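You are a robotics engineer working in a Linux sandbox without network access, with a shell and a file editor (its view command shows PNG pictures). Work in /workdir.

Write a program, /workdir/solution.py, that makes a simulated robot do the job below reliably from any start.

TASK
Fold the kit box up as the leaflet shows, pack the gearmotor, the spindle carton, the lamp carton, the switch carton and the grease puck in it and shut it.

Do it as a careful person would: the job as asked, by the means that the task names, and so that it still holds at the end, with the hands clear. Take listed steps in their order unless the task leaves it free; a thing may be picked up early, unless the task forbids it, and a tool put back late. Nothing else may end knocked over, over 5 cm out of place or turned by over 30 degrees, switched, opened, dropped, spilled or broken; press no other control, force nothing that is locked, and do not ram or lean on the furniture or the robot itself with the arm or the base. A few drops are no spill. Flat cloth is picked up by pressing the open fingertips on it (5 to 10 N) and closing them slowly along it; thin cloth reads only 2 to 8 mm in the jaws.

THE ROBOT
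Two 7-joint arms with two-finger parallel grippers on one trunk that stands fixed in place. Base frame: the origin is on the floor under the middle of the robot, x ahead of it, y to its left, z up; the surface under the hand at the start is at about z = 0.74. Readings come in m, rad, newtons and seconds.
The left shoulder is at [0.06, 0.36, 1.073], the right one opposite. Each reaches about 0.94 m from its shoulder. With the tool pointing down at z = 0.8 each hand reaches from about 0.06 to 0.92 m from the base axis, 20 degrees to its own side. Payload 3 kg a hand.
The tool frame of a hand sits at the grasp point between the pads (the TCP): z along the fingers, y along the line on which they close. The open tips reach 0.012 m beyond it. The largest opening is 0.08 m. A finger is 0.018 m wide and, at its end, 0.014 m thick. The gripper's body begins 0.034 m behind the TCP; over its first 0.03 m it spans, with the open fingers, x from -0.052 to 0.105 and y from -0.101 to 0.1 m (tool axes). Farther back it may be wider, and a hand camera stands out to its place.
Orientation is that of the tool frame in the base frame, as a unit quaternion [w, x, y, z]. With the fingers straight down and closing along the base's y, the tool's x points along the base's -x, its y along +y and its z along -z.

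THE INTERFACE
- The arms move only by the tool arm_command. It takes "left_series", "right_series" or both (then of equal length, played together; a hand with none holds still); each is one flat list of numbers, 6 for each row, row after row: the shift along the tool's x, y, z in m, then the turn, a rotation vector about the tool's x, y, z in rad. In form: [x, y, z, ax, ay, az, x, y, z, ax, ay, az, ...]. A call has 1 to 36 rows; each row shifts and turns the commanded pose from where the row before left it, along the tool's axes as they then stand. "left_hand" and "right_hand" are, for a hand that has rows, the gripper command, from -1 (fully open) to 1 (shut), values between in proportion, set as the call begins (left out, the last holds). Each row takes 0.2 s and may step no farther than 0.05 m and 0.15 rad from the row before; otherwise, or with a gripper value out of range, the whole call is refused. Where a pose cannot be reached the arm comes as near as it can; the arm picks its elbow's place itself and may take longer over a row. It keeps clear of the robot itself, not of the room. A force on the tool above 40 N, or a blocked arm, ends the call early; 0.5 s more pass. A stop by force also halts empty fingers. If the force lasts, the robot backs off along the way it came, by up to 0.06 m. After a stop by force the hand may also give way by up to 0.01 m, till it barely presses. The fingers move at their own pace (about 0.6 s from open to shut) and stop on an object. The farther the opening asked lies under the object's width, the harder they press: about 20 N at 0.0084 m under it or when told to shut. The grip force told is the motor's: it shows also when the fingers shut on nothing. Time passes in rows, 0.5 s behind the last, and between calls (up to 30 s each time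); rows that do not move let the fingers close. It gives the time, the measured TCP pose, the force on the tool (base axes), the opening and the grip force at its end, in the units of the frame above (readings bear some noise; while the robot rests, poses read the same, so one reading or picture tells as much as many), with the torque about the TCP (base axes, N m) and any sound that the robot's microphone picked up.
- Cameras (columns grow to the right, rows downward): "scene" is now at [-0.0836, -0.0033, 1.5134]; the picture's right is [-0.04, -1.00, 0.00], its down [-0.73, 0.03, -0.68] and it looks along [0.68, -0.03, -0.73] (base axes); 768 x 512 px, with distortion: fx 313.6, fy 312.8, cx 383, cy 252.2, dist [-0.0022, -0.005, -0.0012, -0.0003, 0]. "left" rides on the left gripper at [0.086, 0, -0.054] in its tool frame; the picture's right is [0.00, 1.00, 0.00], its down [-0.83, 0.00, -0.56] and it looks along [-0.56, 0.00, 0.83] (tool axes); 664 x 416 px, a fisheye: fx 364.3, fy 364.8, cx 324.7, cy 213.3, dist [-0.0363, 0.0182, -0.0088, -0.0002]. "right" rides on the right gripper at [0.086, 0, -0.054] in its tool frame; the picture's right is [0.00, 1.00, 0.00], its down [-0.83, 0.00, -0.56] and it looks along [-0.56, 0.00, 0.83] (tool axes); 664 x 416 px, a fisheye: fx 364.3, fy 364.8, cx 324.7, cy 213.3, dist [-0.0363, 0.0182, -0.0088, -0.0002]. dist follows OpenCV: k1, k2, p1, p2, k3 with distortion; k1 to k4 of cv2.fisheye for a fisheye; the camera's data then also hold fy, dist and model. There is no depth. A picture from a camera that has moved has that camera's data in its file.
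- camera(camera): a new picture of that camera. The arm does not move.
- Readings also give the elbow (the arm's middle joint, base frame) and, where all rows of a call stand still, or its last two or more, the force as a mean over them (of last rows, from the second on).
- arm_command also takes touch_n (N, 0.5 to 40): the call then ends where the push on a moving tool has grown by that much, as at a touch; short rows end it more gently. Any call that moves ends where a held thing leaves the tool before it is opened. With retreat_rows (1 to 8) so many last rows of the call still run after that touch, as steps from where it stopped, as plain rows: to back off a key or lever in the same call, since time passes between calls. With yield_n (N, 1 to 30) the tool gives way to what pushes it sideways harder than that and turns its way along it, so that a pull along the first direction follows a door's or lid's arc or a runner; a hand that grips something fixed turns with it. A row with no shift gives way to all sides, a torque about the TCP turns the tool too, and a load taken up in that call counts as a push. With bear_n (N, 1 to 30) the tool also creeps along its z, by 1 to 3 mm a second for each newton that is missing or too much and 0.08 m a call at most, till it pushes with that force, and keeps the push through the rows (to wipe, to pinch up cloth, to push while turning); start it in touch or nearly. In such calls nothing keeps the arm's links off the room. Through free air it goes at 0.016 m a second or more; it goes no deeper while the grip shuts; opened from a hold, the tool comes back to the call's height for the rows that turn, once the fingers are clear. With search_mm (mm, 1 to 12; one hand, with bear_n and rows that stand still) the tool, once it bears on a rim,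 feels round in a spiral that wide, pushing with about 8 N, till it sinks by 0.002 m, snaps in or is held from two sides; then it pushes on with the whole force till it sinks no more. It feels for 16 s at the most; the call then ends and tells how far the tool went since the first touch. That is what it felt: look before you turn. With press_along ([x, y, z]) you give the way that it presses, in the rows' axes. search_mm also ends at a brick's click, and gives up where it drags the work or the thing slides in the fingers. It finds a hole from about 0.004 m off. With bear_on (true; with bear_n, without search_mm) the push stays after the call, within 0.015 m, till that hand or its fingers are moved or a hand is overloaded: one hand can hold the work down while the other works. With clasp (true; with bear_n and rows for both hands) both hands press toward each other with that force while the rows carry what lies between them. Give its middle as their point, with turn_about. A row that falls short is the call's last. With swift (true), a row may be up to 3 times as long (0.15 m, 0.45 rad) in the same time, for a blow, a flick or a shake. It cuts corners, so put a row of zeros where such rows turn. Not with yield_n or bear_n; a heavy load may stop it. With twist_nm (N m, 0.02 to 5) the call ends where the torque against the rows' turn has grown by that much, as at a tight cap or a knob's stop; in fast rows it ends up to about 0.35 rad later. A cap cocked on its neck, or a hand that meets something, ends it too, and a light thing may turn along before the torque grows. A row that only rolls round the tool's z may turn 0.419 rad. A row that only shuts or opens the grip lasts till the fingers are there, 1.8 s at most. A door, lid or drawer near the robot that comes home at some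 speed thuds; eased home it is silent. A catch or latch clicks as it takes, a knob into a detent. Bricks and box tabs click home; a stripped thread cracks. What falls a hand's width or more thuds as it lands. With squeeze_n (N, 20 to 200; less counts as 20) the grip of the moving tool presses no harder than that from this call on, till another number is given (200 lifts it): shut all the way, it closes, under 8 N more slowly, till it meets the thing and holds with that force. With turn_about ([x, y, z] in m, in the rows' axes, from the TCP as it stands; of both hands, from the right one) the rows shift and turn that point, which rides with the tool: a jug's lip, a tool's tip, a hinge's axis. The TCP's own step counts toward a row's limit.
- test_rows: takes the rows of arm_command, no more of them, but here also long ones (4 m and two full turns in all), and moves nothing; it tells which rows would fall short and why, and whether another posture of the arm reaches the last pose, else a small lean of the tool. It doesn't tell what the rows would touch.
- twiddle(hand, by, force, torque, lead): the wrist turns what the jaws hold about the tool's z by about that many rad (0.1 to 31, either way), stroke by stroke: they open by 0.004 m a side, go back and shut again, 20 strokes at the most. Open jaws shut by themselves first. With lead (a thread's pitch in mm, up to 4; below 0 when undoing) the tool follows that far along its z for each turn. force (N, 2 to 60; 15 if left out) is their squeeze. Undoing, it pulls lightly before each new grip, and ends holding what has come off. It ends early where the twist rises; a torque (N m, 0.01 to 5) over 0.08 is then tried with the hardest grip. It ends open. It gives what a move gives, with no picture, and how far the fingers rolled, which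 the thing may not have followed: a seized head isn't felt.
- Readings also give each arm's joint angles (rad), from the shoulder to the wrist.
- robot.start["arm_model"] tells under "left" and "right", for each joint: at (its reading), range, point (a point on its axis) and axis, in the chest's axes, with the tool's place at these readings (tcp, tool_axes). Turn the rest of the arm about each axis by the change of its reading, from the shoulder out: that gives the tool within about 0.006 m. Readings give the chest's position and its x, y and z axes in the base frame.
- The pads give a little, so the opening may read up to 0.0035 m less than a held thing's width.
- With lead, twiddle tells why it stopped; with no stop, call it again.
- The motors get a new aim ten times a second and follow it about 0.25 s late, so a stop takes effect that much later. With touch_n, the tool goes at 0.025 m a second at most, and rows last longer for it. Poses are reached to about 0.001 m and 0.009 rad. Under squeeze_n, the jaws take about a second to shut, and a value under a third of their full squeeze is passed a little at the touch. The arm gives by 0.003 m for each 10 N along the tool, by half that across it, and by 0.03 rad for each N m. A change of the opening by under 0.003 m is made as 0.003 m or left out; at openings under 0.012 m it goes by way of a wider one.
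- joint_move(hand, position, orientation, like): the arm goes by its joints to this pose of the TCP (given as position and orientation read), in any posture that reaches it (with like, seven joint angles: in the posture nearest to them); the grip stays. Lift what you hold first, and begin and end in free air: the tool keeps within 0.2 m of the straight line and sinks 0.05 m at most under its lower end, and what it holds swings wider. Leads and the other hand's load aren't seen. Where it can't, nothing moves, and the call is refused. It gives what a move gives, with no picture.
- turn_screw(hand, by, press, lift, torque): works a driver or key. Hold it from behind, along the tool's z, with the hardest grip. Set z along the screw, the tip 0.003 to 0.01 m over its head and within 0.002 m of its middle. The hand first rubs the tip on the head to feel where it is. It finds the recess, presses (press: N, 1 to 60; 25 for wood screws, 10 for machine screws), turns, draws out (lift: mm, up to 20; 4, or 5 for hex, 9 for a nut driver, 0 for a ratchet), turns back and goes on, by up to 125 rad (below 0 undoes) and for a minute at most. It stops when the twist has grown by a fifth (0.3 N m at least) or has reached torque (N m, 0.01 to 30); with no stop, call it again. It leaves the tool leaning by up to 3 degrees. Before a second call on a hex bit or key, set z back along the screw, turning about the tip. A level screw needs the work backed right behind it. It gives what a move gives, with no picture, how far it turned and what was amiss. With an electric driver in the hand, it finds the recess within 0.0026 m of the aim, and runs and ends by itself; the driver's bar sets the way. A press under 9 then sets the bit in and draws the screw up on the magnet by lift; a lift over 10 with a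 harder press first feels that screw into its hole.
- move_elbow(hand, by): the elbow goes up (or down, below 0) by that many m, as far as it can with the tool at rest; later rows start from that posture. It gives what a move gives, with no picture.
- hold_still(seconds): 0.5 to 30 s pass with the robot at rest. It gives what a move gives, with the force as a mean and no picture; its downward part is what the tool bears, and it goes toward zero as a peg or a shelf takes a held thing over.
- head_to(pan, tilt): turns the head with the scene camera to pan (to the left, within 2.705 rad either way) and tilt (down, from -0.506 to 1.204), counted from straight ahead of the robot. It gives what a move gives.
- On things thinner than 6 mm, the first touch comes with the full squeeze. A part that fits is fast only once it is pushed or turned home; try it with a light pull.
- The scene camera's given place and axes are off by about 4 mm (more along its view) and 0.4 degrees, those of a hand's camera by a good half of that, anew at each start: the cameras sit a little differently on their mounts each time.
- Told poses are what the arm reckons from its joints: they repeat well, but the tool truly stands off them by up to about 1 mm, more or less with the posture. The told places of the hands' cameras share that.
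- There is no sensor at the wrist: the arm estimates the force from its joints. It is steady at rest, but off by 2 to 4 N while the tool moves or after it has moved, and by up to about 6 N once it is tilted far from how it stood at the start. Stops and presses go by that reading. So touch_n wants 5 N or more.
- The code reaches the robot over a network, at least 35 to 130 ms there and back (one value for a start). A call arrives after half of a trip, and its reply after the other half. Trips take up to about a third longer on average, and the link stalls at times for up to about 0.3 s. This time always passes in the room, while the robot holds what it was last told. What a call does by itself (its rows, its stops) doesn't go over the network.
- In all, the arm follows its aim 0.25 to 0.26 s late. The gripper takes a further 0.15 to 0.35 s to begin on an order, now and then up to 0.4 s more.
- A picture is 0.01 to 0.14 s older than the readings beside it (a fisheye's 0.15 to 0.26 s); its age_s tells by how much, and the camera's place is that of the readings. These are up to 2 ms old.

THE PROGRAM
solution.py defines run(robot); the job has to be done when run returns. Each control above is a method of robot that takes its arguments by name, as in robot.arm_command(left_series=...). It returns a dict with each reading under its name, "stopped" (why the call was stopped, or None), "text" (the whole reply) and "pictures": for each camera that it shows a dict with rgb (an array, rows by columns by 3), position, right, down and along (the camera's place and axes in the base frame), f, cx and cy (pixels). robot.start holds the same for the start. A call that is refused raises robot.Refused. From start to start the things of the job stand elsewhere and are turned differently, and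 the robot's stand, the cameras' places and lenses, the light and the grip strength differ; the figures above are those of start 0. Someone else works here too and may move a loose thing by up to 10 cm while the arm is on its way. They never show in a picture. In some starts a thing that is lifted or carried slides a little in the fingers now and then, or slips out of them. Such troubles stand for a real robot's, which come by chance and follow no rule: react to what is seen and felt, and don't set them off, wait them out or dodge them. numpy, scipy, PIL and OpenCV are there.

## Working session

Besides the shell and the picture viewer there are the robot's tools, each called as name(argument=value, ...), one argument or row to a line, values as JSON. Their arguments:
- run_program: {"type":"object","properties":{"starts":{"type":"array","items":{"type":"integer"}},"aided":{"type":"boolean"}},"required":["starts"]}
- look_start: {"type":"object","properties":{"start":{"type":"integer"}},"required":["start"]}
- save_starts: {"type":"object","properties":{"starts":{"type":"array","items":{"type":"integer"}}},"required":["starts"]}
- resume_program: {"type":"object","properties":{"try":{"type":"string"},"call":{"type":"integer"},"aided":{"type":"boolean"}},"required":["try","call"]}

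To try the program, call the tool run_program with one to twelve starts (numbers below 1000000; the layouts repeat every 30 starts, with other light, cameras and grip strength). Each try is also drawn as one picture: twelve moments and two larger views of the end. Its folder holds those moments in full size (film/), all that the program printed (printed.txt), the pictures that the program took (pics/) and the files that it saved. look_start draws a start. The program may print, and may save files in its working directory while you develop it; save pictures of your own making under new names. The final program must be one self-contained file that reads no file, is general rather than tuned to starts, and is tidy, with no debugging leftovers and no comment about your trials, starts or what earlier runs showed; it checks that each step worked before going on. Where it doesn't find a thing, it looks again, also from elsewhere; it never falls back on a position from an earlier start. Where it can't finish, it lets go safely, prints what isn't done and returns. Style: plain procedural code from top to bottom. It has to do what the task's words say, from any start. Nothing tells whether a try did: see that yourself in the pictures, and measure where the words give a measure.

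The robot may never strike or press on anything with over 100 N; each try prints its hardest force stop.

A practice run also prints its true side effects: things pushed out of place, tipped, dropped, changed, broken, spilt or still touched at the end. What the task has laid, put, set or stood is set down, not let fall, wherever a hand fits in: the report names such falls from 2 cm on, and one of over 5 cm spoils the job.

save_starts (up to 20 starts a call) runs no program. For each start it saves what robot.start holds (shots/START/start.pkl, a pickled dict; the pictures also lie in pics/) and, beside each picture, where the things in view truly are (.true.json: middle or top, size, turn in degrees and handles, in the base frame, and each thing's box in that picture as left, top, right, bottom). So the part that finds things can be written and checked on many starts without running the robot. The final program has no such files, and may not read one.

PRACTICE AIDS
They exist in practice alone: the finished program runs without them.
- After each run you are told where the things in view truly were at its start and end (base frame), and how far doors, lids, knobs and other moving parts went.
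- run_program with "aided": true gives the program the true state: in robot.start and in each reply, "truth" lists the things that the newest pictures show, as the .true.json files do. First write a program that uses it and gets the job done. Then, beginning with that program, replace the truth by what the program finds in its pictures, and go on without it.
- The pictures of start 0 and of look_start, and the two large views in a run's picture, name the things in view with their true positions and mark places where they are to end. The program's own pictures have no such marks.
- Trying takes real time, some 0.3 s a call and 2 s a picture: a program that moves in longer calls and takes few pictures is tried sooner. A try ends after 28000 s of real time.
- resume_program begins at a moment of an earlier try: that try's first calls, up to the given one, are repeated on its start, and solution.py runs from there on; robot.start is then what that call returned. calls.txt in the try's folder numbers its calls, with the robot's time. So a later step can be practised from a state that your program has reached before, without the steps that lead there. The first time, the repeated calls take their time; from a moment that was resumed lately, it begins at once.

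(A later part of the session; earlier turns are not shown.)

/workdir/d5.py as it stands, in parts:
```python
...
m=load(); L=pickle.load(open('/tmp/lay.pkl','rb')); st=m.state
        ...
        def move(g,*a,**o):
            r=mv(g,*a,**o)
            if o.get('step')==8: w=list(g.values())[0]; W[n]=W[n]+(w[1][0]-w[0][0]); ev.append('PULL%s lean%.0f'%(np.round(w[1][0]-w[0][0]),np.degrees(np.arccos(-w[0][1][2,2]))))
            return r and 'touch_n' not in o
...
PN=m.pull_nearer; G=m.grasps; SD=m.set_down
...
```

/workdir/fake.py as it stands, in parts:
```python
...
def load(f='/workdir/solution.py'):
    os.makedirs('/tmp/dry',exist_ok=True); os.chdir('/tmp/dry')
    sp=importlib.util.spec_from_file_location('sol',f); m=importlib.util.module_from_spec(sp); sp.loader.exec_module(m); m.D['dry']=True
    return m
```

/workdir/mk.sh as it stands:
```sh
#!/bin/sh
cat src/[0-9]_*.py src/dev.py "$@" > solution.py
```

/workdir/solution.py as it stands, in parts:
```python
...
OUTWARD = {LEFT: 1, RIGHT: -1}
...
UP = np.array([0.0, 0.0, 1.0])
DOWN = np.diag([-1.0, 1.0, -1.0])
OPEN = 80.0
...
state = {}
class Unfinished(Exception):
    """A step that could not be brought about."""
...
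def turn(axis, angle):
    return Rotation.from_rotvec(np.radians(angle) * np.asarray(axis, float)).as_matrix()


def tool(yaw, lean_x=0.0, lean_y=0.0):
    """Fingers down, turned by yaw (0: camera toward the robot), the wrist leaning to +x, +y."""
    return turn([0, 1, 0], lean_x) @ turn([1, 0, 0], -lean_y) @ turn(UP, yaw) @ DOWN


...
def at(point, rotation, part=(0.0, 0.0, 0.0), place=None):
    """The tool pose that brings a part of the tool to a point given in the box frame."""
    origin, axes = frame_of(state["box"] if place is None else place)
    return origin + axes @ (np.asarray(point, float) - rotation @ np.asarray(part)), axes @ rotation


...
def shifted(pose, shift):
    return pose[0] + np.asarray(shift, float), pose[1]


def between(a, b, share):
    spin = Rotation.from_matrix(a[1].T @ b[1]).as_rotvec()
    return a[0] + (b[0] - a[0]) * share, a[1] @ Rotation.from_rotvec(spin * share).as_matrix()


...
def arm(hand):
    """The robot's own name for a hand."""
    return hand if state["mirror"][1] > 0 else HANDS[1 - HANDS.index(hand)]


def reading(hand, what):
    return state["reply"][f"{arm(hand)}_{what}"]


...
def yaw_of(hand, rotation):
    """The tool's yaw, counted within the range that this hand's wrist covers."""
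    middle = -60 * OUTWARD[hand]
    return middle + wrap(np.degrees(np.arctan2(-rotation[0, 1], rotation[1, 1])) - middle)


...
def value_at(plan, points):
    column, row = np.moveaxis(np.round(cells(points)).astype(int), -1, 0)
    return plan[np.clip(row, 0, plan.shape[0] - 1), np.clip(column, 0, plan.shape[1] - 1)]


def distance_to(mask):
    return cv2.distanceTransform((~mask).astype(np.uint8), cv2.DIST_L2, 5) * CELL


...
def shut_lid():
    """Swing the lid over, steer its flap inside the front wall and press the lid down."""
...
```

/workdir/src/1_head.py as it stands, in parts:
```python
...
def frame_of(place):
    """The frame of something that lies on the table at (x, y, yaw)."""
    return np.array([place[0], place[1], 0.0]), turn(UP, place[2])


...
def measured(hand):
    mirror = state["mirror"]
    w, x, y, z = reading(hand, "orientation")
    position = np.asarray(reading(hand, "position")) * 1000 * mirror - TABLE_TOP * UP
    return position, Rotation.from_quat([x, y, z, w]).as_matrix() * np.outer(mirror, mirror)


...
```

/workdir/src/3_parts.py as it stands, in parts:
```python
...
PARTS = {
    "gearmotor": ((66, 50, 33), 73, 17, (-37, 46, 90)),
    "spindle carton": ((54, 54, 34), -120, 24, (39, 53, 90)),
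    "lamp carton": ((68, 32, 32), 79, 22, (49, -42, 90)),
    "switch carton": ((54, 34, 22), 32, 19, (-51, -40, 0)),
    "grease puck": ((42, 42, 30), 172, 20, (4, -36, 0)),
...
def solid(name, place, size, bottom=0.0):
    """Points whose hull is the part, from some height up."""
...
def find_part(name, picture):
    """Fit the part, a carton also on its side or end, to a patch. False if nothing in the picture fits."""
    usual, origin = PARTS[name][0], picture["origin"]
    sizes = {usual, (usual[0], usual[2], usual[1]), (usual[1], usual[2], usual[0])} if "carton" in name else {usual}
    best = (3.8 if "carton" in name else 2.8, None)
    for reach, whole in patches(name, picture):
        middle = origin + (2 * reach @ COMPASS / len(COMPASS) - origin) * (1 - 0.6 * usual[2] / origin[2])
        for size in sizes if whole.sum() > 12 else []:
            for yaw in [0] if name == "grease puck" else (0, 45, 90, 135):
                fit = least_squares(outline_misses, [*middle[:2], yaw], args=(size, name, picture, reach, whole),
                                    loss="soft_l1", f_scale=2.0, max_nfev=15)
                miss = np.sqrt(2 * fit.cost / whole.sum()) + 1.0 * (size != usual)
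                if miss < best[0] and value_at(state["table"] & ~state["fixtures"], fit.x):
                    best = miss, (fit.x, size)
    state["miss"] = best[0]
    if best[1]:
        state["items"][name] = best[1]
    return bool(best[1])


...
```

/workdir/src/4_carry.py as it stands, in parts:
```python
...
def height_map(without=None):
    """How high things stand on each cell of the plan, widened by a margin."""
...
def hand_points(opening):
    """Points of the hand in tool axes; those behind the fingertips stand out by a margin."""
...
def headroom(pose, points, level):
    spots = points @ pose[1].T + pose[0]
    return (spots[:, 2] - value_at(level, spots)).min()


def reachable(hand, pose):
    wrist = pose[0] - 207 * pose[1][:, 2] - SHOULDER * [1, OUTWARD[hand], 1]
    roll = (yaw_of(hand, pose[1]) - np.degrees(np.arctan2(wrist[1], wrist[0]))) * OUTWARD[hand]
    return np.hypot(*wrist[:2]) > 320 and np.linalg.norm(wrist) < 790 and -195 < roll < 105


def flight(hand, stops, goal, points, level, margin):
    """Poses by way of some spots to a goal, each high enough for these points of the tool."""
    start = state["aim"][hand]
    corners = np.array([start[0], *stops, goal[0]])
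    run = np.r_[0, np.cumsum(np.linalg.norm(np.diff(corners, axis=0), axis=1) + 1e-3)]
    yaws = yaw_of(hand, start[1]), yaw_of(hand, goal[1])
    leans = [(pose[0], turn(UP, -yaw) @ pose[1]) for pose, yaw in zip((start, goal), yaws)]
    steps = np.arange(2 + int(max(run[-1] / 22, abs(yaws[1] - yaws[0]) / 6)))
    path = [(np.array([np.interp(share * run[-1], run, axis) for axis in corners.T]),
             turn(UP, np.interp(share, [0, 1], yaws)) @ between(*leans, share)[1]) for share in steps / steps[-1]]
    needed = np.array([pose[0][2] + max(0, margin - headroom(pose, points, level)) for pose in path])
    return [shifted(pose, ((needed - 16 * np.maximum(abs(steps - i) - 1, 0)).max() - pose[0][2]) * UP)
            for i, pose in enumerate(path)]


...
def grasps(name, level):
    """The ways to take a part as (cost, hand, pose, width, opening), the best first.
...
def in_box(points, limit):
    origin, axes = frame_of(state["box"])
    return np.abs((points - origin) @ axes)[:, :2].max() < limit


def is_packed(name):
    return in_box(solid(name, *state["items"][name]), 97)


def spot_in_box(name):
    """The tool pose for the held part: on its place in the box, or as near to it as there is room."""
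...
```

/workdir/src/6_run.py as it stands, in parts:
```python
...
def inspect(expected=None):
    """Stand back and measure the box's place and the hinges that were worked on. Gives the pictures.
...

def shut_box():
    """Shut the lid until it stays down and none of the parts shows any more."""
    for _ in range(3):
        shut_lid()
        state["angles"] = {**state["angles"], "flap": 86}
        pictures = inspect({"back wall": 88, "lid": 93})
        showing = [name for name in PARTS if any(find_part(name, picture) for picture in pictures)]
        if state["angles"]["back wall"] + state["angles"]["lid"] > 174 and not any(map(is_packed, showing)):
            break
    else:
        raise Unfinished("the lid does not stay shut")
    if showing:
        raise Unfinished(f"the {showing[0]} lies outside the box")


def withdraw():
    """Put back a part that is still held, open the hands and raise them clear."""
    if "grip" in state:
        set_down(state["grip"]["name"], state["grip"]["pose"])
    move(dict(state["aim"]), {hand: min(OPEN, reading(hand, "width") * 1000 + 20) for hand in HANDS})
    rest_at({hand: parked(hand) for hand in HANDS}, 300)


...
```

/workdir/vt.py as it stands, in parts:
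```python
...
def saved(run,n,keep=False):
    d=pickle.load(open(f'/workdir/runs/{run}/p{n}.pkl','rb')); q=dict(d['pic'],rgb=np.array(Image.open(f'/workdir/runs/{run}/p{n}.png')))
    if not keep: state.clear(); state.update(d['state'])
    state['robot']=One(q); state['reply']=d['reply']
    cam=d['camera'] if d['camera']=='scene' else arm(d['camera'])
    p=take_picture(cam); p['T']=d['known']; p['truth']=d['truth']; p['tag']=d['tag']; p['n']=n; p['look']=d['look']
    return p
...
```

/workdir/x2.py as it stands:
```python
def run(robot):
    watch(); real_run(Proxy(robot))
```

```bash
cd /workdir && cat d5.py; ls /tmp/lay.pkl; sed -n 1,200p fake.py | head -90
```

```text
"""whole job on the dry robot: python3 d5.py STARTS VERBOSE"""
import sys; from fake import *
import cv2; from PIL import Image
m=load(); L=pickle.load(open('/tmp/lay.pkl','rb')); st=m.state
REST={'far side':84,'near side':84,'far back ear':89,'near back ear':89,'far front ear':89,'near front ear':89,'front wall':90,'wall top':90,'inner wall':90,'far wing':98,'near wing':98,'flap':63,'back wall':27,'lid':2}
HID={'gearmotor':0}
def job(s,v):
    R=Fake(s,v); R.tag=lambda:m.D['tag']; d=L[s]; T=d['T']; mir=1 if m.cos(T['kit box']['yaw'])>0 else -1; W={}; ev=[]
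    for n in m.PARTS:
        t=T[n]; W[n]=np.array([t['centre'][0]*1e3,t['centre'][1]*1e3*mir,t['yaw']*mir])
    W0=dict(W); rep=R.reply
    def reply(text=''):
        r=rep(text+(' click click' if 'lock' in m.D['tag'] else ''))
        for h in H: r[h+'_gripper_force']=10
        if 'name' in m.D and R.w[m.arm(m.D['hand'])]<m.D['w']: r[m.arm(m.D['hand'])+'_width']=(m.D['w']-1.5)/1000
        return r
    R.reply=reply
    def find_box():
        m.rest_at({h:m.parked(h) for h in H},300)
        st['mirror']=np.array([1.,mir,1]); st['aim']={h:m.measured(h) for h in H}
        fl=(lambda a:a) if mir>0 else (lambda a:a[:,::-1])
        b=T['kit box']; st.update(edge=d['edge'],table=fl(d['table']),fixtures=fl(d['fix']).copy(),box=np.array([b['centre'][0]*1e3,b['centre'][1]*1e3*mir,b['yaw'] if mir>0 else m.wrap(180-b['yaw'])])); m.D['b0']=st['box']; m.survey_parts(m.PARTS)
    def find_part(n,p): st['items'][n]=W[n],m.PARTS[n][0]; return st['angles'].get('lid',0)<50
    def measure_box(p,e):
        for h in e: st['angles']=m.bent(h,e[h])
        return 1
    m.is_in_place=lambda *a:True
    def grasps(n,level):
        g=G(n,level)
        if g: m.D.update(name=n,hand=g[0][1],w=g[0][3])
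        return g
    def set_down(n,goal):
        g=st['grip']; Rr=goal[1]@g['pose'][1].T; old=W[n]; W[n]=np.r_[goal[0][:2],old[2]+np.degrees(np.arctan2(Rr[1,0],Rr[0,0]))]
        lean=np.degrees(np.arccos(min(1,-goal[1][2,2])))
        ev.append(f"{n[:3]}{g['hand'][0].upper()}{'' if lean<1 else '/%.0f'%lean}"+('' if abs(goal[0][2]-g['pose'][0][2])>1 else '>%.0f'%np.linalg.norm(W[n][:2]-old[:2]))); 
        if abs(goal[0][2]-g['pose'][0][2])<1: m.D.setdefault('moves',[]).append((n,old,W[n]))
        k=len(R.Q); r=SD(n,goal); ev[-1]+='^%.0f'%max(fk(m.arm(g['hand']),q[H.index(m.arm(g['hand']))])[0][2]*1e3-740 for q in R.Q[k:-5]); return r
    def pull(n):
        k=len(R.Q); SP=m.survey_parts; m.survey_parts=lambda a:0; mv=m.move
        def move(g,*a,**o):
            r=mv(g,*a,**o)
            if o.get('step')==8: w=list(g.values())[0]; W[n]=W[n]+(w[1][0]-w[0][0]); ev.append('PULL%s lean%.0f'%(np.round(w[1][0]-w[0][0]),np.degrees(np.arccos(-w[0][1][2,2]))))
            return r and 'touch_n' not in o
        m.move=move
        try: PN(n)
        finally: m.move=mv; m.survey_parts=SP
        SP([n])
    m.pull_nearer=pull
    m.D['moves']=[]; m.D.pop('name',0)
    m.find_things=find_box; m.find_part=find_part; m.measure_box=measure_box; m.calibrate=lambda:0; m.lay_out=lambda p:p; m.grasps=grasps; m.set_down=set_down
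    m.real_run(m.Proxy(R))
    o=R.out; c=np.min([a[2] for a in o],0); e=max(a[3] for a in o)*1e3; Q=np.array(R.Q)
    box=st['box']; st['box']=m.D['b0']; st['angles']={}; main,front=m.choose_stations(); sweep=m.work_room(m.drag_way(main)+[front],[]); gap=m.distance_to(st['fixtures'])[sweep].min()
    print(s,'x0 %d st %d,%d gap %d'%(st['edge'],main[0],front[1],gap),'aa%d ha%d hh%d tab%d lim%d'%tuple(c[:5]),'ERR%d'%e if e>1 else '','n',R.n,'t',int(R.t),' '.join(ev),flush=True)
    im=np.zeros(sweep.shape+(3,),np.uint8); im[st['table']]=60; im[m.work_room([],[main])]+=30; im[sweep]+=30; im[st['fixtures']]=(200,60,60)
    for n in W0: im[m.drawn([m.hull(m.solid(n,W0[n],m.PARTS[n][0]))])]=(80,160,255)
    for n,a,b in m.D['moves']: im[m.drawn([m.hull(m.solid(n,b,m.PARTS[n][0]))])]=(255,220,60); cv2.line(im,*[tuple(int(k) for k in m.cells(p)) for p in (a,b)],(255,255,255))
    return im[::-1,::-1][70:,30:-30][::2,::2]
PN=m.pull_nearer; G=m.grasps; SD=m.set_down
ims=[job(s,int(sys.argv[2])) for s in eval(sys.argv[1])]
while len(ims)%5: ims.append(ims[0]*0)
Image.fromarray(np.vstack([np.hstack(ims[i:i+5]) for i in range(0,len(ims),5)])).save('/workdir/v/'+(sys.argv[3] if len(sys.argv)>3 else 'a')+'.png')
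/tmp/lay.pkl
"""dry robot: ideal tracking, reports clearances"""
import sys,json,pickle,os,numpy as np,importlib.util
from kin import *
H=('left','right')
class Refused(Exception): pass
class Fake:
    Refused=Refused
    def __init__(s,n,v=1):
        s.start=pickle.load(open(f'/workdir/shots/{n}/start.pkl','rb')); s.v=v
        s.truth=json.load(open(f'/workdir/shots/{n}/pics/000_scene.true.json'))['things']
        s.start['truth']=s.truth; s.t=0; s.n=0; s.Q=[]; s.low=[]; s.keep=False
        s.q={h:np.array(s.start[h+'_joint angles']) for h in H}; s.w={h:80. for h in H}
        s.cmd={h:fk(h,s.q[h]) for h in H}; s.out=[]; s.tag=lambda:''
        s.start.update(s.reply())
    def reply(s,text=''):
        r={'stopped':None,'text':text,'time':s.t,'truth':s.truth}
        for h in H:
            p,R=fk(h,s.q[h]); x=Rot.from_matrix(R).as_quat()
            r.update({h+'_position':p,h+'_orientation':np.r_[x[3],x[:3]],h+'_ft_force':np.zeros(3),h+'_wrist_torque':np.zeros(3),h+'_width':s.w[h]/1000,h+'_gripper_force':0,h+'_joint angles':s.q[h].tolist()})
        return r
    def arm_command(s,left_series=None,right_series=None,left_hand=None,right_hand=None,swift=False,**k):
        ser={h:np.reshape(v,(-1,6)) for h,v in zip(H,(left_series,right_series)) if v is not None}
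        for h,g in zip(H,(left_hand,right_hand)):
            if g is not None: assert h in ser and -1<=g<=1; s.w[h]=40*(1-g)
        n=len(next(iter(ser.values()))); assert 1<=n<=36; m=np.full(6,999.); err=0; f=3 if swift else 1
        for i in range(n):
            for h in ser:
                r=ser[h][i]; assert np.linalg.norm(r[:3])<=.05*f and np.linalg.norm(r[3:])<=.15*f,r
                p,R=s.cmd[h]; s.cmd[h]=p,R=(p+R@r[:3],R@Rot.from_rotvec(r[3:]).as_matrix())
                low=min((np.array([[x,y*(s.w[h]/2+13.5),12] for x in(-9,9) for y in(-1,1)])/1000@R.T+p)[:,2])
                s.q[h],e=ik(h,s.q[h],p+[0,0,max(0,.74-low)],R); err=max(err,e)
            s.Q.append([s.q[h].copy() for h in H])
            if i%2==0 or i==n-1:
                body=[]
                for h in H:
                    p,R=fk(h,s.q[h]); X=np.vstack(handpts(s.w[h])[6:])/1000@R.T+p; body.append((X[:,2].min()-.74)*1000)
                    if s.keep and h in ser:
                        C,r=spheres(h,s.q[h]); D=np.array([[1,0,0],[0,0,-1],[.7,0,-.7],[0,.7,-.7],[0,-.7,-.7],[-.7,0,-.7],[.7,.7,0],[.7,-.7,0]])
                        X=np.vstack([np.vstack(handpts(s.w[h]))/1000@R.T+p,(C[:,None]+r[:,None,None]*D).reshape(-1,3)])*1000-[0,0,740]
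                        s.low.append((s.tag(),X[X[:,2]<270].astype(np.float32)))
                lim=min(np.minimum(s.q[h]-LO,HI-s.q[h]).min() for h in H)
                m=np.minimum(m,np.r_[clear(s.q,s.w),min(body),lim*100,min(abs(s.q[h][5]) for h in H)*100])
        s.t+=n*.2+.6; s.n+=1
        bad=m[0]<20 or m[1]<12 or m[2]<10 or m[3]<6 or m[4]<8 or err>1e-3
        s.out.append((s.n,s.tag(),m,err,bad))
        if s.v==2 or (s.v and bad): print(s.n,s.tag(),'aa %d ha %d hh %d tab %d lim %d q6 %d'%tuple(m),'err %.0f'%(err*1e3),'BAD' if bad else '',*([np.round(s.q[h],1) for h in H] if m[4]<8 or err>1e-3 or s.v==2 else []))
        return s.reply()
    def joint_move(s,hand,position,orientation,like):
        w,x,y,z=orientation; R=Rot.from_quat([x,y,z,w]).as_matrix(); p=np.array(position)
        q=s.q[hand]; d=np.array(like)-q; d*=min(1,0.55/(abs(d).max()+1e-9))
        s.q[hand],e=ik(hand,q+d,p,R); s.cmd[hand]=(p,R); s.n+=1; s.t+=1.5; return s.reply()
    def head_to(s,**k): s.n+=1; return s.reply()
    def camera(s,camera):
        s.n+=1; return {'pictures':{camera:s.start['pictures'][camera]},'truth':s.truth}
    def hold_still(s,seconds): s.t+=seconds; s.n+=1; return s.reply()
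def load(f='/workdir/solution.py'):
    os.makedirs('/tmp/dry',exist_ok=True); os.chdir('/tmp/dry')
    sp=importlib.util.spec_from_file_location('sol',f); m=importlib.util.module_from_spec(sp); sp.loader.exec_module(m); m.D['dry']=True
    return m
```

```bash
cd /workdir && python3 - <<'E'
p='src/4_carry.py'; s=open(p).read()
a=s.index('def flight('); b=s.index('def grasps(')
s=s[:a]+'''def flight(hand, stops, points, level, margin):
    """Poses that lead through the given ones, each high enough for these points of the tool."""
    path = [state["aim"][hand]]
    for stop in stops:
        ends = path[-1], stop
        yaws = [yaw_of(hand, rotation) for _, rotation in ends]
        leans = [(position, turn(UP, -yaw) @ rotation) for (position, rotation), yaw in zip(ends, yaws)]
        count = int(np.ceil(max(np.linalg.norm(stop[0] - ends[0][0]) / 22, abs(yaws[1] - yaws[0]) / 7) - 0.01))
        for share in np.arange(1, count + 1) / max(count, 1):
            position, lean = between(*leans, share)
            path.append((position, turn(UP, np.interp(share, [0, 1], yaws)) @ lean))
    steps = np.arange(len(path))
    needed = np.array([pose[0][2] + max(0, margin - headroom(pose, points, level)) for pose in path])
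    return [shifted(pose, ((needed - 16 * np.maximum(abs(steps - i) - 1, 0)).max() - pose[0][2]) * UP)
            for i, pose in enumerate(path)]


def fly(hand, goal, opening):
    """Take an empty hand to a pose, well over all that stands in the way."""
    return move({hand: flight(hand, [goal], hand_points(OPEN), height_map(), 60) + [goal]}, {hand: opening}, step=30)


def carry(name, goal):
    """Take the held part to over a tool pose, as low as can be: round the lid, with the hand's narrow side to it."""
    grip = state["grip"]
    hand, points = grip["hand"], np.r_[hand_points(grip["width"]), grip["points"], grip["points"] * [1.4, 1.4, 1]]
    start = state["aim"][hand]
    level = height_map(name)
    level += 10 * (level > 10)
    detours = [[shifted(start, [-back, 0, 0])] for back in (60, 120)]
    for side, x, ys in product((-1, 1), (150, 185, 220), ([60], [400, 60])):
        for yaw in {yaw_of(hand, start[1]), yaw_of(hand, goal[1]), -180 * OUTWARD[hand] * (side > 0)}:
            rotation = turn(UP, yaw - yaw_of(hand, start[1])) @ start[1]
            detours.append([(start[0], rotation)] + [(at([side * x, y, goal[0][2]], DOWN)[0], rotation) for y in ys])
    paths = [flight(hand, stops + [goal], points, level, 16) for stops in [[]] + detours]
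    paths = paths[:1] + [path for path in paths[1:] if all(reachable(hand, pose) for pose in path)]
    brink = distance_to(~state["table"]) < 15

    def risk(path):
        spots = np.array([position for position, _ in path])
        return (spots[:, 2] ** 2 / 40 + 4 * value_at(level, spots) + 1000 * value_at(brink, spots)).sum()

    return move({hand: min(paths, key=risk)}, step=30) and reading(hand, "gripper_force") > 3


'''+s[b:]
open(p,'w').write(s)
p='src/3_parts.py'; s=open(p).read()
s=s.replace('3.8 if "carton" in name else 2.8','3.8 if "carton" in name else 2.5')
open(p,'w').write(s)
p='src/6_run.py'; s=open(p).read()
a=s.index('def shut_box('); b=s.index('def withdraw(')
s=s[:a]+'''def shut_box():
    """Shut the lid until it stays down and none of the parts shows in the box any more."""
    for _ in range(3):
        shut_lid()
        state["angles"] = {**state["angles"], "flap": 86}
        pictures = inspect({"back wall": 88, "lid": 93})
        showing = any(find_part(name, picture) and is_packed(name) for name in PARTS for picture in pictures)
        if state["angles"]["back wall"] + state["angles"]["lid"] > 174 and not showing:
            return
    raise Unfinished("the lid does not stay shut")


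'''+s[b:]
open(p,'w').write(s)
p='d5.py'; s=open(p).read()
s=s.replace("""ev[-1]+='^%.0f'%max(fk(m.arm(g['hand']),q[H.index(m.arm(g['hand']))])[0][2]*1e3-740 for q in R.Q[k:-5]); return r""",
"""P=np.array([fk(m.arm(g['hand']),q[H.index(m.arm(g['hand']))])[0]*1e3*st['mirror']-[0,0,740] for q in R.Q[k:-5]]); o=np.array([not m.in_box([p*[1,1,0]],92) for p in P]); ev[-1]+='^%.0f:%d/%d'%(P[:,2].max(),(o&(P[:,2]>68)).sum(),len(P)); TOT.append(((o&(P[:,2]>68)).sum(),(~o&(P[:,2]>68)).sum(),len(P))); return r""")
s=s.replace("PN=m.pull_nearer;","TOT=[]; PN=m.pull_nearer;").replace("while len(ims)%5","print('TOT',np.sum(TOT,0),len(TOT))\nwhile len(ims)%5")
s=s.replace("m=load();","m=load(os.environ.get('SOL','/workdir/solution.py'));")
open(p,'w').write(s)
E
cp solution.py /tmp/old_sol.py; ./mk.sh x2.py; (SOL=/tmp/old_sol.py timeout 570 python3 d5.py "range(0,30,3)" 0 b > /tmp/d5a.txt 2>&1 & timeout 570 python3 d5.py "range(0,30,3)" 0 > /tmp/d5b.txt 2>&1; wait); grep -v "^The box" /tmp/d5a.txt; grep -v "^The box" /tmp/d5b.txt
```

```text
0 x0 381 st 561,-110 gap 32 aa24 ha45 hh11 tab13 lim19  n 335 t 624 greL>103^36:0/11 geaL>83^33:0/10 geaL^146:19/42 spiR/12>33^43:0/8 spiR^100:5/35 lamR^98:5/32 swiR^95:5/27 greL^124:18/47
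3 x0 381 st 566,-110 gap 42 aa24 ha45 hh11 tab13 lim20  n 339 t 639 greL>65^36:0/9 spiR>102^40:0/11 geaL>71^33:0/10 geaL^146:21/40 spiR^99:4/36 lamR^98:5/29 swiR^95:5/28 greL^139:18/45
6 x0 279 st 484,-3 gap 19 aa24 ha45 hh11 tab13 lim9  n 378 t 689 greL>140^36:0/13 geaL>223^33:0/17 lamR>58^38:0/9 geaL^146:26/50 spiR/12>150^43:0/13 spiR^100:14/40 lamR^98:5/30 swiR^95:5/34 greL^137:14/46
9 x0 432 st 602,-110 gap 102 aa21 ha45 hh11 tab13 lim30  n 356 t 657 greL>32^36:0/8 spiR>106^40:0/11 swiR>197^35:0/15 lamR>87^38:0/10 geaL>209^35:0/16 geaL^146:21/44 spiR^100:5/31 lamR^98:6/27 swiR^95:5/27 greL^133:18/44
12 x0 435 st 605,-110 gap 90 aa23 ha40 hh11 tab13 lim31  n 334 t 624 lamR>70^38:0/10 swiR>169^35:0/14 geaL^146:22/44 spiR/22>234^71:8/22 spiR^99:10/40 lamR^98:5/28 swiR^95:4/26 greL^129:18/50
15 x0 429 st 599,-110 gap 48 aa24 ha40 hh11 tab13 lim30  n 349 t 654 lamR>119^38:0/12 swiR>48^35:0/9 geaL>228^33:0/17 geaL^146:18/42 spiR/22>281^71:5/20 spiR^99:5/38 lamR^98:5/26 swiR^95:5/30 greL^133:18/53
18 x0 477 st 587,-110 gap 78 aa25 ha41 hh11 tab13 lim17 ERR1 n 336 t 642 spiR>97^40:0/11 geaL>31^33:0/8 geaL^146:24/41 spiR^100:5/30 PULL[-90.  43.   0.] lean34 lamR/12>190^40:0/17 lamR^98:5/26 swiR^95:6/35 greL^179:20/40
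21 x0 432 st 602,-110 gap 68 aa21 ha45 hh11 tab13 lim31  n 364 t 676 lamR>134^38:0/13 greL>36^36:0/8 spiR>305^75:10/24 geaL>252^37:0/18 swiR>208^82:8/18 geaL^146:22/47 spiR^100:5/30 lamR^98:6/27 swiR^95:5/29 greL^133:18/46
24 x0 324 st 564,-110 gap 81 aa24 ha45 hh11 tab13 lim8  n 342 t 638 greL>95^36:0/11 spiR>80^40:0/10 lamR>233^73:6/17 geaL^133:17/42 spiR^100:5/30 lamR^98:10/46 swiR^95:4/26 greL^140:21/40
27 x0 387 st 567,-110 gap 26 aa24 ha45 hh11 tab13 lim20  n 355 t 648 greL>246^36:0/18 geaL>16^33:0/7 lamR>146^38:0/13 swiR>112^35:0/12 geaL^146:21/42 spiR^100:6/34 lamR^98:6/28 swiR^95:4/30 greL^133:18/46
TOT [ 599  300 2306] 87
0 x0 381 st 561,-110 gap 32 aa24 ha45 hh11 tab13 lim19  n 338 t 631 greL>103^36:0/11 geaL>83^33:0/10 geaL^116:17/59 spiR/12>33^43:0/8 spiR^100:4/36 lamR^98:5/32 swiR^95:5/26 greL^140:18/51
3 x0 381 st 566,-110 gap 42 aa24 ha45 hh11 tab13 lim20  n 341 t 644 greL>65^36:0/9 spiR>102^40:0/11 geaL>71^33:0/10 geaL^125:18/55 spiR^99:5/37 lamR^98:5/29 swiR^95:5/25 greL^125:17/54
6 x0 279 st 484,-3 gap 19 aa24 ha45 hh11 tab13 lim9  n 379 t 691 greL>140^36:0/13 geaL>223^33:0/17 lamR>58^38:0/9 geaL^140:14/57 spiR/12>150^43:0/13 spiR^100:14/40 lamR^98:5/30 swiR^95:5/34 greL^131:16/54
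9 x0 432 st 602,-110 gap 102 aa21 ha45 hh11 tab13 lim30  n 359 t 666 greL>32^36:0/8 spiR>106^40:0/11 swiR>197^35:0/15 lamR>87^38:0/10 geaL>209^35:0/16 geaL^125:21/70 spiR^100:5/31 lamR^98:6/27 swiR^95:5/27 greL^125:17/51
12 x0 435 st 605,-110 gap 90 aa23 ha40 hh11 tab13 lim31  n 336 t 630 lamR>70^38:0/10 swiR>169^35:0/14 geaL^125:21/67 spiR/22>234^71:6/24 spiR^99:5/44 lamR^98:5/26 swiR^95:4/26 greL^146:20/52
15 x0 429 st 599,-110 gap 48 aa24 ha40 hh11 tab13 lim30  n 351 t 659 lamR>119^38:0/12 swiR>48^35:0/9 geaL>228^33:0/17 geaL^125:21/51 spiR/22>281^71:5/20 spiR^99:5/50 lamR^98:5/26 swiR^95:6/28 greL^126:24/62
18 x0 477 st 587,-110 gap 78 aa25 ha41 hh11 tab13 lim17 ERR1 n 336 t 640 spiR>97^40:0/11 geaL>31^33:0/8 geaL^193:20/37 spiR^100:5/33 PULL[-90.  43.   0.] lean34 lamR/12>190^40:0/17 lamR^98:5/26 swiR^95:7/32 greL^179:20/40
21 x0 432 st 602,-110 gap 68 aa21 ha45 hh11 tab13 lim31  n 367 t 683 lamR>134^38:0/13 greL>36^36:0/8 spiR>305^75:10/24 geaL>252^37:0/18 swiR>208^82:8/18 geaL^125:21/67 spiR^100:5/30 lamR^98:6/27 swiR^95:5/31 greL^125:17/55
24 x0 324 st 564,-110 gap 81 aa24 ha45 hh11 tab13 lim12  n 343 t 639 greL>95^36:0/11 spiR>80^40:0/10 lamR>233^73:6/17 geaL^92:6/56 spiR^100:5/30 lamR^98:11/33 swiR^95:4/26 greL^140:18/46
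27 x0 387 st 567,-110 gap 26 aa24 ha45 hh11 tab13 lim20  n 358 t 655 greL>246^36:0/18 geaL>16^33:0/7 lamR>146^38:0/13 swiR>112^35:0/12 geaL^116:17/63 spiR^100:6/34 lamR^98:6/28 swiR^95:4/30 greL^116:15/55
TOT [ 561  311 2518] 87
```

```bash
cd /workdir && cat > d6.py <<'E'
import sys; from vt import *
import vt
p=saved(sys.argv[1],int(sys.argv[2])); name=sys.argv[3]
state['aim']={h:measured(h) for h in HANDS}
level=height_map(name); g=grasps(name,level)[0]; _,hand,pose,width,_=g
state['aim'][hand]=pose
state['grip']=dict(name=name,hand=hand,pose=pose,width=width,points=(solid(name,*state['items'][name])-pose[0])@pose[1])
goal=spot_in_box(name); print(state['box'],{k:state['angles'][k] for k in('back wall','lid','flap','far wing')})
o,A=frame_of(state['box']); level+=10*(level>10)
pts=np.r_[hand_points(width),state['grip']['points'],state['grip']['points']*[1.4,1.4,1]]
def mv(g,*a,**k):
    for q in g[hand]:
        s=pts@q[1].T+q[0]; d=s[:,2]-value_at(level,s); i=d.argmin()
        print(((q[0]-o)@A).round(),round(yaw_of(hand,q[1])),'lim',pts[i].round(),((s[i]-o)@A).round(),d[i].round())
    return False
vt.move=mv; carry(name,goal)
E
python3 d6.py 070_start84 383 'grease puck' | awk 'NR%2==1'
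```

```text
[ 563.18 -111.34   -0.84] {'back wall': np.float64(27.0), 'lid': np.float64(0.0), 'flap': np.float64(62.5), 'far wing': np.float64(97.0)}
[178. 449.  36.] -45 lim [-15.  15.  20.] [199. 449.  16.] 16.0
[178. 449.  36.] -33 lim [-15.  15.  20.] [198. 454.  16.] 16.0
[178. 449.  36.] -20 lim [-15.  15.  20.] [196. 458.  16.] 16.0
[178. 449.  45.] -7 lim [-15.  15.  20.] [194. 462.  25.] 25.0
[168. 433.  77.] -1 lim [-15.  15.  20.] [183. 447.  57.] 57.0
[150. 400. 109.] -1 lim [-15.  15.  20.] [165. 415.  89.] 89.0
[150. 358. 141.] -1 lim [  55.  -75. -110.] [ 95. 282. 251.] 116.0
[150. 315. 141.] -1 lim [ 95.   8. -36.] [ 55. 323. 177.] 16.0
[150. 272. 141.] -1 lim [115.  24. -36.] [ 35. 296. 177.] 62.0
[150. 230. 109.] -1 lim [115.  24. -36.] [ 35. 254. 145.] 53.0
[150. 188.  77.] -1 lim [115.  24. -36.] [ 35. 212. 113.] 43.0
[150. 145.  45.] -1 lim [-15.  15.  20.] [165. 160.  25.] 25.0
[150. 103.  63.] -1 lim [ 75.  -8. -36.] [75. 94. 99.] 41.0
[150.  60.  95.] -1 lim [-15.  15.  20.] [165.  75.  75.] 75.0
[114.  36.  95.] -1 lim [13. 16. 20.] [100.  52.  75.] 16.0
[77. 12. 95.] -1 lim [-13. -16.  20.] [90. -4. 75.] 16.0
[ 40. -12.  83.] -1 lim [ 11. -18.  20.] [ 29. -30.  63.] 18.0
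[  4. -36.  81.] -1 lim [-26. -13.  20.] [ 30. -49.  61.] 16.0
```

```bash
cd /workdir && sed -i 's/product((-1, 1), (150, 185, 220), (\[60\], \[400, 60\]))/product((-1, 1), (162, 185, 220), ([110], [440, 110]))/' src/4_carry.py && ./mk.sh x2.py && python3 d6.py 070_start84 383 'grease puck' | awk 'NR%2==1' | tail -n +10;  (timeout 570 python3 d5.py "range(1,30,3)" 0 b > /tmp/d5a.txt 2>&1 & timeout 570 python3 d5.py "range(0,30,3)" 0 > /tmp/d5b.txt 2>&1; wait); cat /tmp/d5b.txt /tmp/d5a.txt | grep -v "^The box" | sed -E 's/ (spi|lam|swi)R[^ ]*//g; s/ (gea|gre)L>[^ ]*//g'
```

```text
[-14. 444.  36.] -1 lim [-15.  15.  20.] [  0. 459.  16.] 16.0
[-57. 443.  36.] -1 lim [-15.  15.  20.] [-42. 458.  16.] 16.0
[-100.  442.   36.] -1 lim [-15.  15.  20.] [-85. 457.  16.] 16.0
[-142.  441.   36.] -1 lim [-15.  15.  20.] [-127.  456.   16.] 16.0
[-185.  440.   36.] -1 lim [-15.  15.  20.] [-170.  455.   16.] 16.0
[-185.  396.   36.] -1 lim [-15.  15.  20.] [-170.  411.   16.] 16.0
[-185.  352.   36.] -1 lim [-15.  15.  20.] [-170.  367.   16.] 16.0
[-185.  308.   36.] -1 lim [-15.  15.  20.] [-170.  323.   16.] 16.0
[-185.  264.   36.] -1 lim [-15.  15.  20.] [-170.  279.   16.] 16.0
[-185.  220.   36.] -1 lim [-15.  15.  20.] [-170.  235.   16.] 16.0
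[-185.  176.   36.] -1 lim [-15.  15.  20.] [-170.  191.   16.] 16.0
[-185.  132.   36.] -1 lim [-15.  15.  20.] [-170.  147.   16.] 16.0
[-168.   97.   64.] -1 lim [-15.  15.  20.] [-153.  112.   44.] 44.0
[-133.   70.   96.] -1 lim [-30.   0. -30.] [-103.   70.  126.] 66.0
[-99.  44.  96.] -1 lim [-3. 21. 20.] [-96.  64.  76.] 16.0
[-65.  17.  96.] -1 lim [26. 13. 20.] [-91.  30.  76.] 16.0
[-30.  -9.  82.] -1 lim [-3. 21. 20.] [-27.  11.  62.] 16.0
[  4. -36.  81.] -1 lim [-26. -13.  20.] [ 30. -49.  61.] 16.0
0 x0 381 st 561,-110 gap 32 aa24 ha45 hh11 tab13 lim19  n 338 t 631 geaL^92:8/57 greL^95:5/56
3 x0 381 st 566,-110 gap 42 aa24 ha45 hh11 tab13 lim20  n 341 t 644 geaL^92:5/53 greL^95:5/54
6 x0 279 st 484,-3 gap 19 aa24 ha45 hh11 tab13 lim9  n 378 t 688 geaL^128:12/56 greL^129:13/45
9 x0 432 st 602,-110 gap 102 aa21 ha45 hh11 tab13 lim30  n 357 t 657 geaL^193:20/37 greL^129:18/50
12 x0 435 st 605,-110 gap 90 aa23 ha40 hh11 tab13 lim31  n 333 t 618 geaL^193:20/37 greL^196:22/46
15 x0 429 st 599,-110 gap 48 aa24 ha40 hh11 tab13 lim30  n 351 t 663 geaL^92:5/79 greL^140:20/53
18 x0 477 st 587,-110 gap 78 aa25 ha41 hh11 tab13 lim17 ERR1 n 338 t 655 geaL^92:5/67 PULL[-90.  43.   0.] lean34 greL^95:10/78
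21 x0 432 st 602,-110 gap 68 aa21 ha45 hh11 tab13 lim31  n 364 t 673 geaL^193:20/38 greL^157:22/46
24 x0 324 st 564,-110 gap 81 aa24 ha45 hh11 tab13 lim12  n 344 t 642 geaL^92:7/53 greL^95:4/62
27 x0 387 st 567,-110 gap 26 aa24 ha45 hh11 tab13 lim20  n 358 t 655 geaL^92:8/61 greL^95:5/55
TOT [ 445  324 2495] 87
1 x0 327 st 552,-98 gap 47 aa25 ha45 hh10 tab13 lim16  n 344 t 642 swiL>103^35:0/11 greR>73^36:0/10 geaR>25^33:0/8 geaR^93:4/26 spiL^99:4/45 lamL^98:6/72 swiL^94:9/60 greR^96:5/26
4 x0 381 st 566,-110 gap 120 aa24 ha45 hh11 tab13 lim19  n 364 t 668 geaL^92:8/52 greL^95:5/60
7 x0 381 st 566,-110 gap 18 aa24 ha45 hh11 tab13 lim21  n 343 t 634 geaL^92:13/47 greL^95:5/57
10 x0 390 st 565,-110 gap 54 aa24 ha45 hh11 tab13 lim20  n 343 t 639 geaL^92:12/68 greL^128:21/40
13 x0 423 st 593,-110 gap 51 aa25 ha41 hh11 tab13 lim29  n 353 t 646 geaL^92:14/66 greL^140:20/45
16 x0 324 st 434,66 gap 30 aa17 ha45 hh11 tab13 lim10  n 373 t 683 geaL^142:16/30 greL^111:11/38
19 x0 387 st 567,-110 gap 18 aa24 ha45 hh11 tab13 lim20  n 351 t 654 geaL^92:8/62 greL^95:5/61
22 x0 432 st 602,-110 gap 111 aa24 ha40 hh11 tab13 lim31  n 337 t 626 geaL^193:20/38 greL^135:21/50
25 x0 381 st 566,-110 gap 21 aa24 ha45 hh10 tab13 lim20  n 355 t 667 spiL>197^85:9/20 greR>112^36:0/12 geaR>227^33:0/17 lamL>159^38:0/14 geaR^93:4/26 spiL^99:5/59 lamL^98:8/59 swiL^94:6/55 greR^96:5/26
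28 x0 387 st 562,-110 gap 44 aa24 ha45 hh11 tab13 lim19  n 342 t 633 geaL^140:20/45 greL^189:25/44
TOT [ 431  325 2387] 85
```

```bash
cd /workdir && cat > /tmp/dbg.py <<'E'
_fl=flight
def flight(hand,stops,points,level,margin):
    p=_fl(hand,stops,points,level,margin)
    if margin==16 and state['grip']['name']=='gearmotor' and 'back wall' in state['angles']:
        o,A=frame_of(state['box']); bad=[q for q in p if not reachable(hand,q)]
        print([((s[0]-o)@A)[:2].round().tolist() for s in stops],round(yaw_of(hand,stops[0][1])),len(p),round(max(q[0][2] for q in p)),len(bad),[(q[0].round(),round(yaw_of(hand,q[1]))) for q in bad[:1]])
    return p
E
cat solution.py /tmp/dbg.py > /tmp/s2.py; SOL=/tmp/s2.py python3 d5.py "[9]" 0 | cut -c1-170
```

```text
[[-37.0, 46.0]] -90 26 193 0 []
[[-68.0, 584.0], [-37.0, 46.0]] -128 29 193 0 []
[[-128.0, 584.0], [-37.0, 46.0]] -128 32 193 0 []
[[-8.0, 584.0], [-162.0, 110.0], [-37.0, 46.0]] 0 56 193 0 []
[[-8.0, 584.0], [-162.0, 110.0], [-37.0, 46.0]] -128 31 193 0 []
[[-8.0, 584.0], [-162.0, 110.0], [-37.0, 46.0]] -90 37 193 0 []
[[-8.0, 584.0], [-162.0, 440.0], [-162.0, 110.0], [-37.0, 46.0]] 0 58 92 0 []
[[-8.0, 584.0], [-162.0, 440.0], [-162.0, 110.0], [-37.0, 46.0]] -128 33 146 0 []
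[[-8.0, 584.0], [-162.0, 440.0], [-162.0, 110.0], [-37.0, 46.0]] -90 39 146 0 []
[[-8.0, 584.0], [-185.0, 110.0], [-37.0, 46.0]] 0 56 193 0 []
[[-8.0, 584.0], [-185.0, 110.0], [-37.0, 46.0]] -128 32 193 0 []
[[-8.0, 584.0], [-185.0, 110.0], [-37.0, 46.0]] -90 38 193 0 []
[[-8.0, 584.0], [-185.0, 440.0], [-185.0, 110.0], [-37.0, 46.0]] 0 59 92 0 []
[[-8.0, 584.0], [-185.0, 440.0], [-185.0, 110.0], [-37.0, 46.0]] -128 35 133 0 []
[[-8.0, 584.0], [-185.0, 440.0], [-185.0, 110.0], [-37.0, 46.0]] -90 41 139 0 []
[[-8.0, 584.0], [-220.0, 110.0], [-37.0, 46.0]] 0 57 165 0 []
[[-8.0, 584.0], [-220.0, 110.0], [-37.0, 46.0]] -128 34 175 0 []
[[-8.0, 584.0], [-220.0, 110.0], [-37.0, 46.0]] -90 40 181 0 []
[[-8.0, 584.0], [-220.0, 440.0], [-220.0, 110.0], [-37.0, 46.0]] 0 60 92 0 []
[[-8.0, 584.0], [-220.0, 440.0], [-220.0, 110.0], [-37.0, 46.0]] -128 37 92 0 []
[[-8.0, 584.0], [-220.0, 440.0], [-220.0, 110.0], [-37.0, 46.0]] -90 43 92 0 []
[[-8.0, 584.0], [162.0, 110.0], [-37.0, 46.0]] -128 34 193 1 [(array([764.,   0., 102.]), -128)]
[[-8.0, 584.0], [162.0, 110.0], [-37.0, 46.0]] -180 45 193 1 [(array([764.,   0.,  88.]), -180)]
[[-8.0, 584.0], [162.0, 110.0], [-37.0, 46.0]] -90 40 193 1 [(array([764.,   0.,  90.]), -90)]
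[[-8.0, 584.0], [162.0, 440.0], [162.0, 110.0], [-37.0, 46.0]] -128 37 146 1 [(array([764.,   0.,  98.]), -128)]
[[-8.0, 584.0], [162.0, 440.0], [162.0, 110.0], [-37.0, 46.0]] -180 48 92 1 [(array([764.,   0.,  76.]), -180)]
[[-8.0, 584.0], [162.0, 440.0], [162.0, 110.0], [-37.0, 46.0]] -90 43 146 1 [(array([764.,   0.,  76.]), -90)]
[[-8.0, 584.0], [185.0, 110.0], [-37.0, 46.0]] -128 36 193 3 [(array([779.,  20., 105.]), -128)]
[[-8.0, 584.0], [185.0, 110.0], [-37.0, 46.0]] -180 46 193 3 [(array([779.,  20.,  87.]), -180)]
[[-8.0, 584.0], [185.0, 110.0], [-37.0, 46.0]] -90 42 193 3 [(array([779.,  20.,  87.]), -90)]
[[-8.0, 584.0], [185.0, 440.0], [185.0, 110.0], [-37.0, 46.0]] -128 38 129 4 [(array([787.,  44., 106.]), -128)]
[[-8.0, 584.0], [185.0, 440.0], [185.0, 110.0], [-37.0, 46.0]] -180 48 92 4 [(array([787.,  44.,  39.]), -180)]
[[-8.0, 584.0], [185.0, 440.0], [185.0, 110.0], [-37.0, 46.0]] -90 44 139 4 [(array([787.,  44.,  91.]), -90)]
[[-8.0, 584.0], [220.0, 110.0], [-37.0, 46.0]] -128 38 186 7 [(array([794.,  59., 114.]), -128)]
[[-8.0, 584.0], [220.0, 110.0], [-37.0, 46.0]] -180 46 186 7 [(array([794.,  59.,  74.]), -180)]
[[-8.0, 584.0], [220.0, 110.0], [-37.0, 46.0]] -90 44 188 7 [(array([794.,  59., 102.]), -90)]
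[[-8.0, 584.0], [220.0, 440.0], [220.0, 110.0], [-37.0, 46.0]] -128 42 93 11 [(array([822., 154.,  63.]), -128)]
[[-8.0, 584.0], [220.0, 440.0], [220.0, 110.0], [-37.0, 46.0]] -180 50 105 11 [(array([822., 154.,  75.]), -180)]
[[-8.0, 584.0], [220.0, 440.0], [220.0, 110.0], [-37.0, 46.0]] -90 48 99 11 [(array([822., 154.,  63.]), -90)]
The box is folded, packed and shut.
9 x0 432 st 602,-110 gap 102 aa21 ha45 hh11 tab13 lim30  n 357 t 657 greL>32^36:0/8 spiR>106^40:0/11 swiR>197^35:0/15 lamR>87^38:0/10 geaL>209^35:0/16 geaL^193:20/37 spiR
TOT [ 54  32 232] 10
```

```bash
cd /workdir && sed -i 's/product((-1, 1), (162, 185, 220), (\[110\], \[440, 110\]))/product((-1, 1), (162, 185, 220), ([110], [440, 110], [440, 160]))/' src/4_carry.py && ./mk.sh x2.py && (timeout 570 python3 d5.py "range(1,30,3)" 0 b > /tmp/d5a.txt 2>&1 & timeout 570 python3 d5.py "range(0,30,3)" 0 > /tmp/d5b.txt 2>&1; wait); cat /tmp/d5b.txt /tmp/d5a.txt | grep -v "^The box" | sed -E 's/ (spi|lam|swi)R[^ ]*//g; s/ (gea|gre)L>[^ ]*//g'
```

```text
0 x0 381 st 561,-110 gap 32 aa24 ha45 hh11 tab13 lim19  n 338 t 631 geaL^92:8/57 greL^95:5/56
3 x0 381 st 566,-110 gap 42 aa24 ha45 hh11 tab13 lim20  n 341 t 644 geaL^92:5/53 greL^95:5/54
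6 x0 279 st 484,-3 gap 19 aa24 ha45 hh11 tab13 lim9  n 379 t 690 geaL^99:10/55 greL^95:12/52
9 x0 432 st 602,-110 gap 102 aa21 ha45 hh11 tab13 lim30  n 359 t 669 geaL^114:9/53 greL^106:12/85
12 x0 435 st 605,-110 gap 90 aa23 ha40 hh11 tab13 lim31  n 336 t 631 geaL^114:9/54 greL^106:12/78
15 x0 429 st 599,-110 gap 48 aa24 ha40 hh11 tab13 lim30  n 350 t 661 geaL^92:5/79 greL^129:19/47
18 x0 477 st 587,-110 gap 78 aa25 ha41 hh11 tab13 lim17 ERR1 n 338 t 655 geaL^92:5/67 PULL[-90.  43.   0.] lean34 greL^95:10/78
21 x0 432 st 602,-110 gap 68 aa21 ha45 hh11 tab13 lim31  n 367 t 682 geaL^114:9/57 greL^140:19/58
24 x0 324 st 564,-110 gap 81 aa24 ha45 hh11 tab13 lim12  n 344 t 642 geaL^92:7/53 greL^95:4/62
27 x0 387 st 567,-110 gap 26 aa24 ha45 hh11 tab13 lim20  n 358 t 655 geaL^92:8/61 greL^95:5/55
TOT [ 389  342 2626] 87
1 x0 327 st 552,-98 gap 47 aa25 ha45 hh10 tab13 lim16  n 344 t 642 swiL>103^35:0/11 greR>73^36:0/10 geaR>25^33:0/8 geaR^93:4/26 spiL^99:4/45 lamL^98:6/72 swiL^94:9/60 greR^96:5/26
4 x0 381 st 566,-110 gap 120 aa24 ha45 hh11 tab13 lim19  n 364 t 668 geaL^92:8/52 greL^95:5/60
7 x0 381 st 566,-110 gap 18 aa24 ha45 hh11 tab13 lim21  n 343 t 634 geaL^92:13/47 greL^95:5/57
10 x0 390 st 565,-110 gap 54 aa24 ha45 hh11 tab13 lim20  n 343 t 636 geaL^92:18/44 greL^147:15/41
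13 x0 423 st 593,-110 gap 51 aa25 ha41 hh11 tab13 lim29  n 353 t 651 geaL^92:14/66 greL^98:12/72
16 x0 324 st 434,66 gap 30 aa17 ha45 hh11 tab13 lim10  n 368 t 684 geaL^114:10/76 greL^111:11/38
19 x0 387 st 567,-110 gap 18 aa24 ha45 hh11 tab13 lim20  n 351 t 654 geaL^92:8/62 greL^95:5/61
22 x0 432 st 602,-110 gap 111 aa24 ha40 hh11 tab13 lim31  n 340 t 640 geaL^114:9/59 greL^106:12/86
25 x0 381 st 566,-110 gap 21 aa24 ha45 hh10 tab13 lim20  n 355 t 667 spiL>197^85:9/20 greR>112^36:0/12 geaR>227^33:0/17 lamL>159^38:0/14 geaR^93:4/26 spiL^99:5/59 lamL^98:8/59 swiL^94:6/55 greR^96:5/26
28 x0 387 st 562,-110 gap 44 aa24 ha45 hh11 tab13 lim19  n 342 t 633 geaL^140:20/45 greL^189:25/44
TOT [ 397  340 2494] 85
```

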